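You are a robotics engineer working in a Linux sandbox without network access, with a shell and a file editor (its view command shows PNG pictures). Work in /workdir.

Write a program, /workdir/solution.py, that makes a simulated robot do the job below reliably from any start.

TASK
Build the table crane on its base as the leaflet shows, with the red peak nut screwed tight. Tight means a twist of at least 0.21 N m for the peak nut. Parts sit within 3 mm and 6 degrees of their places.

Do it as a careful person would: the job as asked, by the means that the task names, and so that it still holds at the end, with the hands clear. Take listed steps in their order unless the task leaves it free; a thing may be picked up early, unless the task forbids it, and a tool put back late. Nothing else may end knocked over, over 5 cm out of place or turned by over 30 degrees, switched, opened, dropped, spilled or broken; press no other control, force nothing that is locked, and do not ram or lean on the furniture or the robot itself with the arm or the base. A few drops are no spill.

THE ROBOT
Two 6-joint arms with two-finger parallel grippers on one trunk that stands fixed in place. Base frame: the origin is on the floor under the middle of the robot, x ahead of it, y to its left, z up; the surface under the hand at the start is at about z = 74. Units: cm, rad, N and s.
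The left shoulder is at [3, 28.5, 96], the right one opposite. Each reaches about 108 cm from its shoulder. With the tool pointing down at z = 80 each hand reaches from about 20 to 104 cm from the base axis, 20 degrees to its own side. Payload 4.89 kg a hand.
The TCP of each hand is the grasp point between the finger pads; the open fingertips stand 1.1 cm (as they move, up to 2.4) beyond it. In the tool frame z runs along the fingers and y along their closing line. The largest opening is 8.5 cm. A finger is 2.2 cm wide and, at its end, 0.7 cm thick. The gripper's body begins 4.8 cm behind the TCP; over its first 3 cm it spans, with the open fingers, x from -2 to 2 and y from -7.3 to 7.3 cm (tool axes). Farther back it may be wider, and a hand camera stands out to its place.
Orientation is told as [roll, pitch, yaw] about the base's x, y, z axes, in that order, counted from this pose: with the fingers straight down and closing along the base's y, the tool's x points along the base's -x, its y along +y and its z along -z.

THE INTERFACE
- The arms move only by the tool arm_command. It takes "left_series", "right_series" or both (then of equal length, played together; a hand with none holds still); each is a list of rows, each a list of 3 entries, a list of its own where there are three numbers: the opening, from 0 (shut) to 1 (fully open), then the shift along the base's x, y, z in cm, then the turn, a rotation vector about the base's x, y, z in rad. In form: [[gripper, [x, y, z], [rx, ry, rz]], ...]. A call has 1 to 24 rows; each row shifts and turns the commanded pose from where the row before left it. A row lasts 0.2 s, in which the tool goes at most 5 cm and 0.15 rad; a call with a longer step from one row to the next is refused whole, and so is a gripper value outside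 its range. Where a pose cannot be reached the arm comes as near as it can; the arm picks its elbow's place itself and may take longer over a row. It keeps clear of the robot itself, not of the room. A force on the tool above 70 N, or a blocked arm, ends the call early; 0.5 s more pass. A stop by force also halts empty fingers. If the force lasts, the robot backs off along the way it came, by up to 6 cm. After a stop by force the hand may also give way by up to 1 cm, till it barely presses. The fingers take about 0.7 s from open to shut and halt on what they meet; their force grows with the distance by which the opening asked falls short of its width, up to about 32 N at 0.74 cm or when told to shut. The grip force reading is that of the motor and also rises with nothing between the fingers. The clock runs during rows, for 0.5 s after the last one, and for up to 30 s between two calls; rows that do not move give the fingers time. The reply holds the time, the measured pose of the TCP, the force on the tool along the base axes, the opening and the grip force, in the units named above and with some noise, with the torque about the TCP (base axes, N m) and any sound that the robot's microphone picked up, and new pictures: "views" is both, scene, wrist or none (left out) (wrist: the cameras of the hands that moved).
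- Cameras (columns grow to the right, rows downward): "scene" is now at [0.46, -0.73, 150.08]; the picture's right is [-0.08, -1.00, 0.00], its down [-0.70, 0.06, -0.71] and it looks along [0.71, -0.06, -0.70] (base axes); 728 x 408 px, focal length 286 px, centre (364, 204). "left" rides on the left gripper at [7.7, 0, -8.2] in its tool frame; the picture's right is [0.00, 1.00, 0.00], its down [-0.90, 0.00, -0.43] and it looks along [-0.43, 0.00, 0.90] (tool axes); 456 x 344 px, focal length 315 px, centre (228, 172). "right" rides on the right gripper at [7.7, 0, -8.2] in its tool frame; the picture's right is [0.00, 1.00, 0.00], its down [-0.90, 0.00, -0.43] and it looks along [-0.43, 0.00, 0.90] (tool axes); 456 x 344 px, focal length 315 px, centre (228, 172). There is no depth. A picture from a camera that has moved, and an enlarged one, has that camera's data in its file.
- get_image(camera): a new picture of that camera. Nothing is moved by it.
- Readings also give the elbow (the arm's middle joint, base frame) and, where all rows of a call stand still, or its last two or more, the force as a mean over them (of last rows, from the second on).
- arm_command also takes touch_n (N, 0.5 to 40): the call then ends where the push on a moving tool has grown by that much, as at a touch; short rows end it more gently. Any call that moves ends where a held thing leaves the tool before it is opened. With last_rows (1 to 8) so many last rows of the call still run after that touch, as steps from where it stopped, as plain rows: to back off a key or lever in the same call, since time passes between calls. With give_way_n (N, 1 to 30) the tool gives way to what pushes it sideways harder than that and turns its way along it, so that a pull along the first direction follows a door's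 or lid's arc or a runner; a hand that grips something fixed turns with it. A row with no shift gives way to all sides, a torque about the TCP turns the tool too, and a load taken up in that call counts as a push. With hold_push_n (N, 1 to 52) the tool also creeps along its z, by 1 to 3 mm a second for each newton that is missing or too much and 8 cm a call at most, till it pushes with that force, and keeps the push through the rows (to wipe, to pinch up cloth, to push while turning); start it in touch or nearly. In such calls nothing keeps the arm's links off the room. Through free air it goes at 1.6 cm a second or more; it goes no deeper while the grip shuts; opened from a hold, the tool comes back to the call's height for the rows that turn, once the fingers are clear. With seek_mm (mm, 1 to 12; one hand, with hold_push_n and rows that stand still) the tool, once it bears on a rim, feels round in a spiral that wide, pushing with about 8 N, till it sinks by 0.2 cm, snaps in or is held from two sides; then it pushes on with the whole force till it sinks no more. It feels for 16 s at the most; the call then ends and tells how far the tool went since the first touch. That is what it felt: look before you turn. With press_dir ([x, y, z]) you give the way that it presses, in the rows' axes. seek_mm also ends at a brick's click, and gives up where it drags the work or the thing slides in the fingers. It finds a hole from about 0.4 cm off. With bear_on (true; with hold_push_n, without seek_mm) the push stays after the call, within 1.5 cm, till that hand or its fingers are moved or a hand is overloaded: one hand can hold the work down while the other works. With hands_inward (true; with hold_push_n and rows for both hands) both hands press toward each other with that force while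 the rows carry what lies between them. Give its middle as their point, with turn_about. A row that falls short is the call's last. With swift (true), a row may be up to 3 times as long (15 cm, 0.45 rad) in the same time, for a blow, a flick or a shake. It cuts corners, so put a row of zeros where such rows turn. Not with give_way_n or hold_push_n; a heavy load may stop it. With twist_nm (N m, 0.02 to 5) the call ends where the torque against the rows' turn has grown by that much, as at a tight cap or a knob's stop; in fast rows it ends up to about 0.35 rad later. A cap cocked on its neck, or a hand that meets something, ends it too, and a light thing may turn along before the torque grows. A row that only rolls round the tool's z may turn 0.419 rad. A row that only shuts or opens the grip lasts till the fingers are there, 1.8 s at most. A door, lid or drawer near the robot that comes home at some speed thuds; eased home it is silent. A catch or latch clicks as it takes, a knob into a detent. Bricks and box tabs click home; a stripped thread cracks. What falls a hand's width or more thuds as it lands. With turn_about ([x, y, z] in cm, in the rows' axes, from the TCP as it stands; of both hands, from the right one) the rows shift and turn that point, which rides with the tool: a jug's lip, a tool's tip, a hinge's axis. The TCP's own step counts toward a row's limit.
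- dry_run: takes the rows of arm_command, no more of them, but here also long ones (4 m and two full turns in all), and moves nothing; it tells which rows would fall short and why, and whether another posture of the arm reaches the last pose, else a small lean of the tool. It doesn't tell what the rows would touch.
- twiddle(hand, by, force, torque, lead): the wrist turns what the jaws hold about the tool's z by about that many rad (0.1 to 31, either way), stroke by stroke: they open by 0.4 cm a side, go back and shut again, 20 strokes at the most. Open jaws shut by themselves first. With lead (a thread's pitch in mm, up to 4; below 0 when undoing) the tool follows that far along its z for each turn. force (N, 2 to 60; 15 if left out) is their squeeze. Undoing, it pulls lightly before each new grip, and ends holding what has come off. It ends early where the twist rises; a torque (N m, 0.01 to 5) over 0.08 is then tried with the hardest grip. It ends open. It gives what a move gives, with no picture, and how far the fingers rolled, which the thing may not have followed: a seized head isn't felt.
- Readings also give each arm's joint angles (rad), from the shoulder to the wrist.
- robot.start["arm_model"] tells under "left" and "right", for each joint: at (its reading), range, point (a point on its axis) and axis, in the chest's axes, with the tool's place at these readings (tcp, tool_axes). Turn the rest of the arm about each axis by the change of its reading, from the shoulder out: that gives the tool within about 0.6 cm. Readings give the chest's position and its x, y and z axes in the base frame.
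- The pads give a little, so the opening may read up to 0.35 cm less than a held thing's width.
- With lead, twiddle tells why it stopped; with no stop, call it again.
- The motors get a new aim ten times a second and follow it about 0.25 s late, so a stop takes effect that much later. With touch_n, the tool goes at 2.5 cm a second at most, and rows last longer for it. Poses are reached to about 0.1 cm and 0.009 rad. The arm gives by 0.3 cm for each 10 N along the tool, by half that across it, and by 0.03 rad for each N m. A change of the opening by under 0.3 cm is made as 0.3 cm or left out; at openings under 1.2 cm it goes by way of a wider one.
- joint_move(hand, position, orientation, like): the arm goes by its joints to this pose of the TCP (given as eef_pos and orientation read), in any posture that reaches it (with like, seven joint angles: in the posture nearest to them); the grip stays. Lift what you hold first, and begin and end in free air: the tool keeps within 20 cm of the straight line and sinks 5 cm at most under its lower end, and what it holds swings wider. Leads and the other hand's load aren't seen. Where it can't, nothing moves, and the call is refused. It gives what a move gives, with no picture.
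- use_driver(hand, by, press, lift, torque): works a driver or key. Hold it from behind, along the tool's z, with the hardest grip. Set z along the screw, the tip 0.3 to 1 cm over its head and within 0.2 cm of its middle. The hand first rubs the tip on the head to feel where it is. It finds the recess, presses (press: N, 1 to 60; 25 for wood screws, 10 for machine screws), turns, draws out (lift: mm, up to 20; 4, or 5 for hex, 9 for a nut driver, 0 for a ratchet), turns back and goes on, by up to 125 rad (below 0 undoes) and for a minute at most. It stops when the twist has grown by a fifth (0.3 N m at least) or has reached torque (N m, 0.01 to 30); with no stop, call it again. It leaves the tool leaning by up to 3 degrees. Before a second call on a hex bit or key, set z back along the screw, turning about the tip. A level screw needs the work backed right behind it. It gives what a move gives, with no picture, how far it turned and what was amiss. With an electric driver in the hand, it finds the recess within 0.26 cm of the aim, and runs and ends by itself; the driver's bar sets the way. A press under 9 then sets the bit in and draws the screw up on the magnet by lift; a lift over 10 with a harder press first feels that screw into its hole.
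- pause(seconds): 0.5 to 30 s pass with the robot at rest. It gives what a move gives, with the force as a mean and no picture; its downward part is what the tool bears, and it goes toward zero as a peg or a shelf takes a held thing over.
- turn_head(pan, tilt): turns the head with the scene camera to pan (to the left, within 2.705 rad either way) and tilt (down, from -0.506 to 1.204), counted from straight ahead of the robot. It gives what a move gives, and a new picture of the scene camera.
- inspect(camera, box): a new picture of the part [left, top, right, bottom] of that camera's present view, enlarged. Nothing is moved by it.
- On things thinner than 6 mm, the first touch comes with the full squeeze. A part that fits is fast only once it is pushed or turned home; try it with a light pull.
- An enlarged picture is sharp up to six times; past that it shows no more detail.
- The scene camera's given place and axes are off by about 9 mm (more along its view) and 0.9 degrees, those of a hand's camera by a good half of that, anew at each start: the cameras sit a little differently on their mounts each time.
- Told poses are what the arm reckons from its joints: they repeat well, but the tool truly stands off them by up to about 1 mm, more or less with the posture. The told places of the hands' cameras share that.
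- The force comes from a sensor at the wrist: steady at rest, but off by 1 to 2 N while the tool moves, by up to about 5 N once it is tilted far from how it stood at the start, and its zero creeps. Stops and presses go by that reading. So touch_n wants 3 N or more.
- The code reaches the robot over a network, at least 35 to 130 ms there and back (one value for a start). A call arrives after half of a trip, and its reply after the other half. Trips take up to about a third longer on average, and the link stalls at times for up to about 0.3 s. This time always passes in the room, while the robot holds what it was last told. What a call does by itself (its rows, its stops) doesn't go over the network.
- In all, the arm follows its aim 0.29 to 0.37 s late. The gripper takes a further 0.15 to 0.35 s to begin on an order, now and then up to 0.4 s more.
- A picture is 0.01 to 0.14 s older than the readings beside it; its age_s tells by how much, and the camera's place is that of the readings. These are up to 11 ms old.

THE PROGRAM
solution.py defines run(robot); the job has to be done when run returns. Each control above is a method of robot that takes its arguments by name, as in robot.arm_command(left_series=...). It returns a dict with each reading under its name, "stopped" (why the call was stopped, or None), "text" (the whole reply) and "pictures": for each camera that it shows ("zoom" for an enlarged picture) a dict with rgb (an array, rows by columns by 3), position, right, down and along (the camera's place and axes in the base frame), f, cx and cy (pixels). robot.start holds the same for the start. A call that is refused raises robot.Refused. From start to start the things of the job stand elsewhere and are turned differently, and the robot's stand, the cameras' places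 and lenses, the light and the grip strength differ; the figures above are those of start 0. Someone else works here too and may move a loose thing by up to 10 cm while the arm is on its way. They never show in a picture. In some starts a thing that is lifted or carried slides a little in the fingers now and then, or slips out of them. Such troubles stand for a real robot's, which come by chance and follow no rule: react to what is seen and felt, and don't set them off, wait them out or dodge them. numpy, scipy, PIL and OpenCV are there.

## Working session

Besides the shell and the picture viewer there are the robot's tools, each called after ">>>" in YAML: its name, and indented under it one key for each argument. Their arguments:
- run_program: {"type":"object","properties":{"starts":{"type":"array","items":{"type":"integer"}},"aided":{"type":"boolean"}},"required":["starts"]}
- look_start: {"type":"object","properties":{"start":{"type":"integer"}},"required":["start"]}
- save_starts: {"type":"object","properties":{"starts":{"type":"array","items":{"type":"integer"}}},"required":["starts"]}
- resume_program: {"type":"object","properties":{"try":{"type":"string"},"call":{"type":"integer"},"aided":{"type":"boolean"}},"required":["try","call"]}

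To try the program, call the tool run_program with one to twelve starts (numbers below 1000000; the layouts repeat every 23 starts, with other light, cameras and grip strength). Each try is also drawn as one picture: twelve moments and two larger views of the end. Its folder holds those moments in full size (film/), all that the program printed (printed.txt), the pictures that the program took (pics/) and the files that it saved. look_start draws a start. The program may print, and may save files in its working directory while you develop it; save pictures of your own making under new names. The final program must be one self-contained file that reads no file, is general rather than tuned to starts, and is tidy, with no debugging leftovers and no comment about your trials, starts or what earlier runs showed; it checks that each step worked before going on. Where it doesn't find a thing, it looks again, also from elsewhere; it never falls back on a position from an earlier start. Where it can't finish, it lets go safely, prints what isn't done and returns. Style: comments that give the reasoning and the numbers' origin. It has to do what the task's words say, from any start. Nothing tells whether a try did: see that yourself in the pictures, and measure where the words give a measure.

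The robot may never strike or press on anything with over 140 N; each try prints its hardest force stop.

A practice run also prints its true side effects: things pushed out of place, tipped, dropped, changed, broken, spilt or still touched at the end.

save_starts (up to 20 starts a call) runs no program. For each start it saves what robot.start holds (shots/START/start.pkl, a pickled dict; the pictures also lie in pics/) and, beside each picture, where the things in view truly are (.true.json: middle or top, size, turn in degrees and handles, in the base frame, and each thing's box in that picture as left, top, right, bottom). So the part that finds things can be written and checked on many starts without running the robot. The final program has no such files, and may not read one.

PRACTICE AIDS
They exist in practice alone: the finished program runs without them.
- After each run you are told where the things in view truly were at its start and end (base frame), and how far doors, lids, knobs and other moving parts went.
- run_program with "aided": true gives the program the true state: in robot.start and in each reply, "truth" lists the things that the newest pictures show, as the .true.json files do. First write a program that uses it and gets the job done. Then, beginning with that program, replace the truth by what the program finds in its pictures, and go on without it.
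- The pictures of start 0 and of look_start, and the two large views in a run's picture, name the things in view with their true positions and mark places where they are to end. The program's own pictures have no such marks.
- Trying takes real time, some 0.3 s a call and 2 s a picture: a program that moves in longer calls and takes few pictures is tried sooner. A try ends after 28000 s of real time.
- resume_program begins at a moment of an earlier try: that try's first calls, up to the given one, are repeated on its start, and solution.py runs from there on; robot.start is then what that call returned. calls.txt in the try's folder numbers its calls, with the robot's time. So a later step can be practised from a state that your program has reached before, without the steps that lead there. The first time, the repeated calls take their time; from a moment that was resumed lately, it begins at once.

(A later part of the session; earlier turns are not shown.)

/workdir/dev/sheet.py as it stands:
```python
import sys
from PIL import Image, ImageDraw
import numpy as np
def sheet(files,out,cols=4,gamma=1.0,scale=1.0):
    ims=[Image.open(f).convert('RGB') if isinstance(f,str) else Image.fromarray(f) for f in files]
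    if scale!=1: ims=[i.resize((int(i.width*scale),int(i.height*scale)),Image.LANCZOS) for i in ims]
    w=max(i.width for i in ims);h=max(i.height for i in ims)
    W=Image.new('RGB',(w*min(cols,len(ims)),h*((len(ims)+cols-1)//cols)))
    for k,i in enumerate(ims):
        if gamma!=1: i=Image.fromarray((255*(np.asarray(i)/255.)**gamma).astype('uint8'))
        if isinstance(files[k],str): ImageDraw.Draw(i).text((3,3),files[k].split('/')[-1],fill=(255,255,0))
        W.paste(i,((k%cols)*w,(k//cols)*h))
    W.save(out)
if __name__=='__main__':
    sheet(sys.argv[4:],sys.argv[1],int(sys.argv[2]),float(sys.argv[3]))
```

View /workdir/runs/040_start108/film.png

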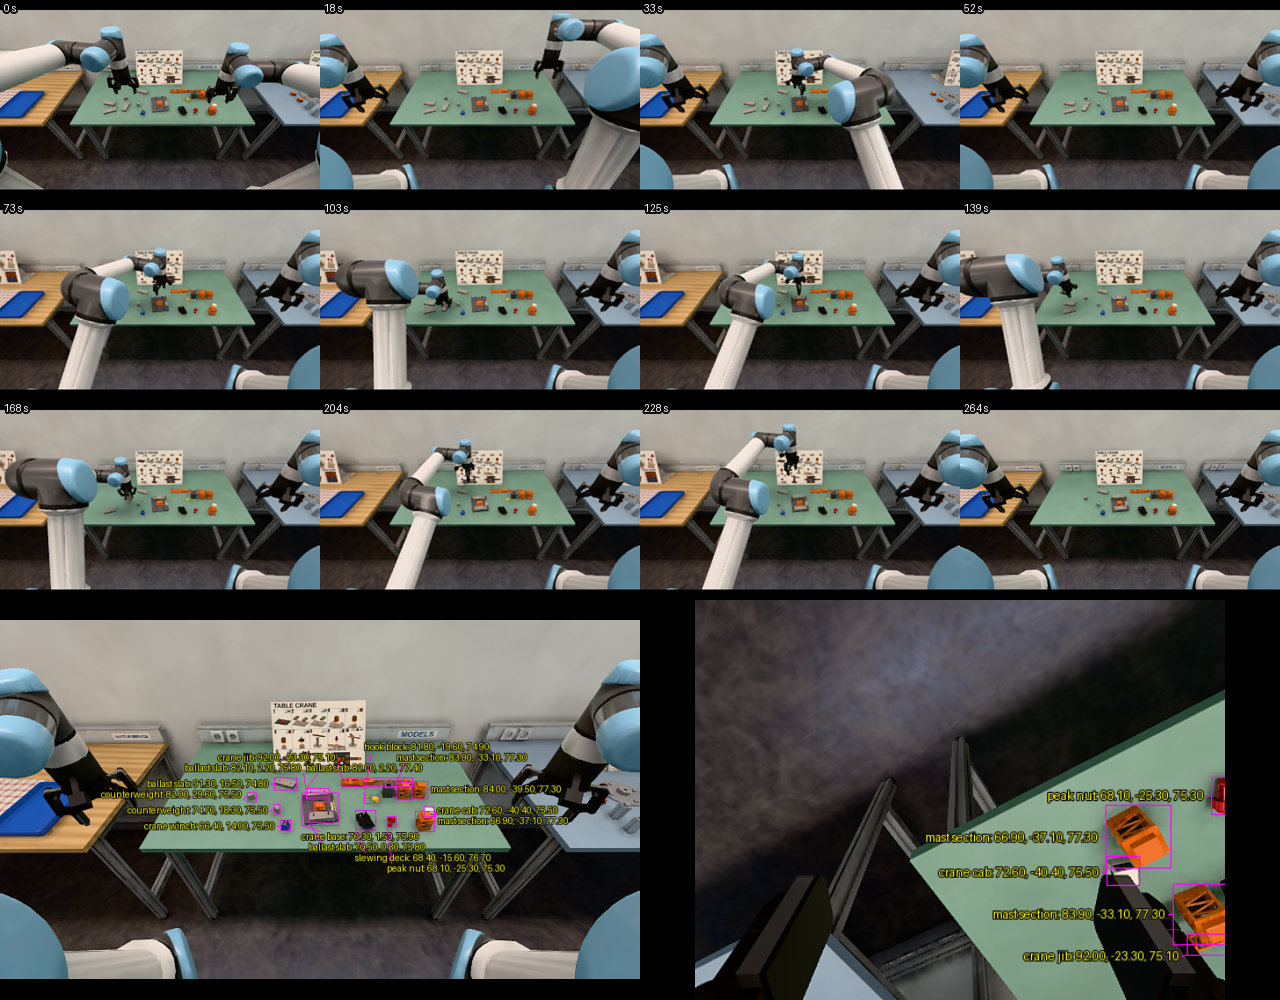

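```bash
cd /workdir; tail -50 runs/040_start108/calls.txt; grep -n "no hand can take" solution.py
```

```text
61 151.8 s arm_command
62 155.2 s arm_command
63 158.5 s arm_command
64 158.6 s get_image
65 162.0 s arm_command
66 163.9 s arm_command
67 167.8 s arm_command
68 171.3 s arm_command
69 171.4 s get_image
70 174.0 s arm_command
71 174.1 s get_image
72 176.4 s arm_command
73 180.1 s arm_command
74 183.6 s arm_command
75 185.4 s arm_command
76 187.3 s arm_command
77 187.4 s get_image
78 191.3 s arm_command
79 191.5 s get_image
80 194.8 s arm_command
81 196.7 s arm_command
82 200.7 s arm_command
83 200.8 s get_image
84 204.1 s arm_command
85 204.2 s get_image
86 207.1 s arm_command
87 207.3 s get_image
88 209.5 s arm_command
89 213.7 s arm_command
90 215.1 s arm_command
91 217.0 s arm_command
92 217.1 s get_image
93 220.7 s arm_command
94 223.6 s arm_command
95 223.7 s get_image
96 227.7 s arm_command
97 227.8 s get_image
98 233.8 s arm_command
99 233.9 s get_image
100 237.9 s arm_command
101 238.0 s get_image
102 243.7 s arm_command
103 243.8 s get_image
104 247.8 s arm_command
105 247.9 s get_image
106 253.7 s arm_command
107 253.8 s get_image
108 257.1 s arm_command
109 257.2 s get_image
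110 263.6 s arm_command
1005:        raise Stuck(('no hand can take the %s to its place' if picks else 'the %s is nowhere to be seen') % step.name)
```

```bash
cd /workdir; sed -n 900,1010p solution.py; python dev/sheet.py /tmp/s108.png 3 1.0 runs/040_start108/pics/123_left.png runs/040_start108/pics/125_left.png runs/040_start108/pics/127_left.png runs/040_start108/pics/130_left.png runs/040_start108/pics/134_left.png runs/040_start108/pics/137_left.png
```

```text
        # Out from under the jib, or round the tower: corners drawn by lot.
        lots = np.random.default_rng(0)
        exits = [[corner(k, d) for d in lots.uniform([-16, -16, 0], [8, 16, 14], (40, 3))] for k in (0, 1)]
        exits = [[T] + [Q for Q in drawn if free(*[(T, Q), (Q, T)][k]) is not None][:6]
                 for k, (T, drawn) in enumerate(zip(ends, exits))]
        for P, Q, z in itertools.product(*exits, levels[[3, 6, 8]]):
            above = [corner(k, T[:3, 3] - ends[k, :3, 3] + max(z - T[2, 3], 0) * UP) for k, T in enumerate((P, Q))]
            yield [A, P, *above, Q, B]

    for stops in ways():
        pairs = [(P, Q) for P, Q in zip(stops, stops[1:]) if sum(apart(P, Q)) > 1e-3] or [(A, B)]
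        if all(free(P, Q) is not None for P, Q in pairs):
            return [free(P, Q) for P, Q in pairs]
    return None


def stance_costs(world, arm, shape, T, grips, things, rise, rolls=(0,), shut_cost=.6, seating=False):
    """For each grip on a part at T: the cost of the best tool pose (inf if there is none), and that pose.

    The hand has to be free to rise that far from it.  A roll tips the hand about its x axis for more reach;
    the part then rights itself between the closing pads.  shut_cost is paid where the way straight up is barred.
    For seating a part, the fingers need room also while they are closed on it: their tips then stand out farther.
    """
    tips = [pose([0, 0, fingertip(g.width) - .5]) for g in grips]
    rolled = np.array([[g.tool @ tip @ pose([0, 0, -g.width / 2 * abs(a)], turn([a, 0, 0])) @ inverse(tip)
                        for a in rolls] for g, tip in zip(grips, tips)])
    tools = (T @ shape.alike[None, :, None] @ rolled[:, None]).reshape(-1, 4, 4)
    count = len(shape.alike) * len(rolls)
    roll = np.abs(np.resize(rolls, len(tools)))
    ok = (tilts(tools) < MOST_TILT) & level_pads(shape, tools, roll)
    cost = np.full(len(tools), np.inf)
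    high = [t for t in things if t.middle[2] > world.table + LOOSE_HEIGHT]
    for gap in {g.open for g in grips}:
        i = np.flatnonzero(ok & np.repeat([g.open == gap for g in grips], count))
        spare = np.minimum(arm.spare(tools[i]), arm.spare(shifted(tools[i], rise * UP)))
        i, spare = i[spare > LEAST_SPARE], spare[spare > LEAST_SPARE]
        room = np.full(len(i), np.inf)
        for up, closed in [(0, 0), (rise / 2, 0), (rise, 0)] + [(0, 2 * SLACK)] * seating:
            if len(i):
                room = np.minimum(room, world.hand_room(arm, backed(tools[i], up), gap - closed, things))
                i, spare, room = i[room > .15], spare[room > .15], room[room > .15]
        if len(i):
            shut = np.min([world.hand_room(arm, shifted(tools[i], up * UP), gap, high) for up in (7, 12, 17, 22)], 0) < .8
            cost[i] = (.8 * tilts(tools[i]) ** 2 + 8 * roll[i] + .6 * np.maximum(0, 1 - room / .6) + np.where(shut, shut_cost, 0)
                       + .4 * np.maximum(0, 1 - spare / 2.5) + .03 * arm.rolls(tools[i]) ** 2
                       + .5 * world.blocks_view(shifted(tools[i], rise * UP), high))
    cost, tools = cost.reshape(len(grips), count), tools.reshape(len(grips), count, 4, 4)
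    best = cost.argmin(1)
    return cost.min(1), tools[np.arange(len(grips)), best]


def cheapest(options):
    return min(cost.min() for cost, _ in options.values())


class Move:
    """One carry: a hand takes a part with a grip at pick and lets go of it at place; if final, that is on the crane.

    A move without a place is a rough pinch, after which the part is set down as well as may be.
    """

    def __init__(self, cost, hand, thing, grip, pick, place, final):
        self.cost, self.hand, self.thing, self.grip = cost, hand, thing, grip
        self.pick, self.place, self.final = pick, place, final


class Planner:
    def __init__(self, world, hands):
        self.world, self.hands = world, hands
        self.cleared = {}    # for each part, where it lay when it was last found to stay within reach
        self.failed = []     # tool poses at which something went wrong

    def next_move(self):
        """The next carry: one that tidies up or makes room for later steps if that is needed, else one that serves this step."""
        world, number, step = self.world, len(self.world.crane), self.world.step
        for thing in world.loose():
            thing.vague |= sum(length(tool[:3, 3] - thing.middle) < 3 for tool in self.failed) > 2
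        for thing in world.awkward():
            move = None if thing.vague else self.put_aside(thing)
            move = move or self.pinch(thing) or self.make_room(thing)
            if move:
                return move
        # The base can be taken by its spigot until the first mast covers that.
        move = number in (1, MAST) and self.bring_base() or step.name in ('mast', 'deck', 'jib') and self.rescue()
        if move:
            return move
        places = self.places(number, world.things)
        picks = {thing: self.picks(thing, world.others(thing)) for thing in world.loose(step.name)}
        moves = [move for thing in picks for move in self.direct(thing, picks[thing], places)]
        for move in sorted(moves, key=lambda move: move.cost)[:6]:
            if self.passable(move, picks[move.thing], step.depth + 1):
                return move
        # Either the place is hemmed in, or the parts lie badly.
        least = cheapest(self.places(number, world.others(*world.loose())))
        if np.isinf(least):
            raise Stuck("no hand reaches the %s's place" % step.name)
        if cheapest(places) > least + 1:
            thing = min(world.loose(), key=lambda t: length(t.middle - world.place[:3, 3]) - t.shape.radius)
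            move = self.put_aside(thing) or self.pinch(thing)
            if move:
                return move
        for thing in picks:
            move = self.detour(thing, picks[thing], places) or self.make_room(thing) or self.pinch(thing)
            if move:
                return move
        raise Stuck(('no hand can take the %s to its place' if picks else 'the %s is nowhere to be seen') % step.name)

    def passable(self, move, picks, rise):
        """Whether there are ways to the part and on to its place.  If there is none to it, that pick is struck off."""
        world, hand, shape, above = self.world, move.hand, move.thing.shape, backed(move.pick, LIFT)
        if not find_way(world, hand.arm, hand.rest, above, move.grip.open, world.things):
```

View /tmp/s108.png

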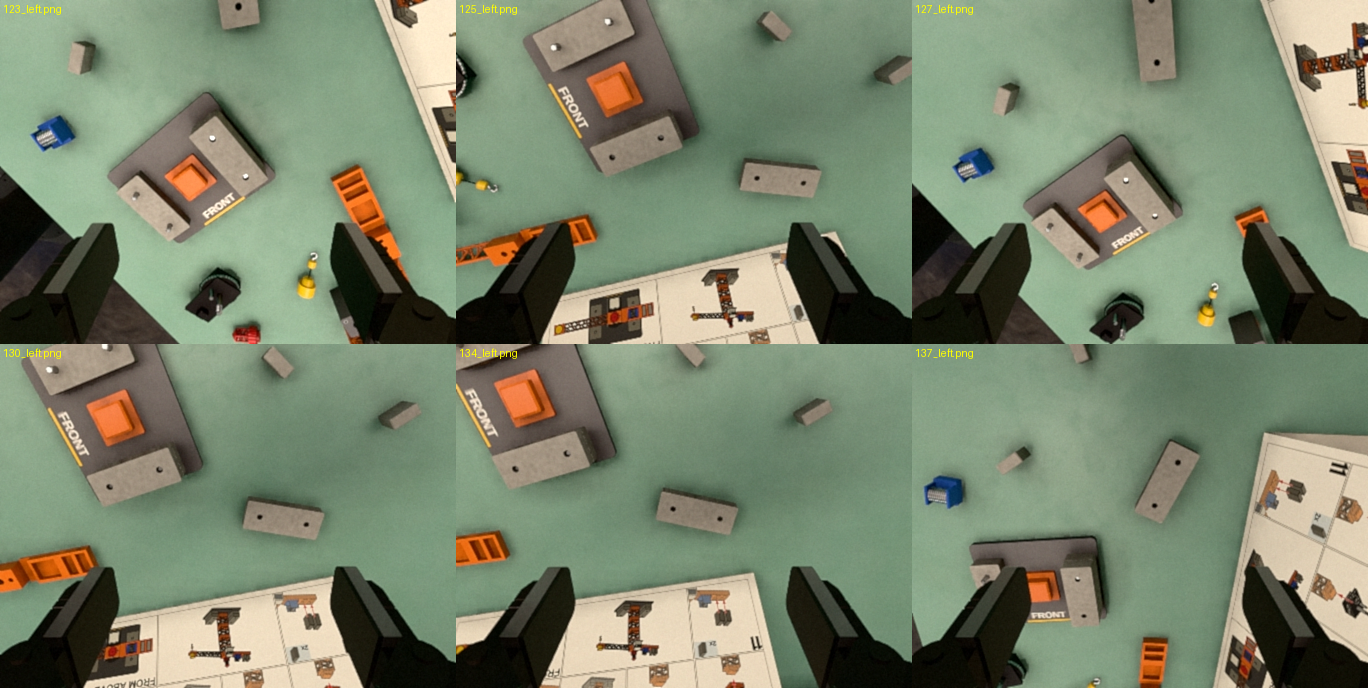

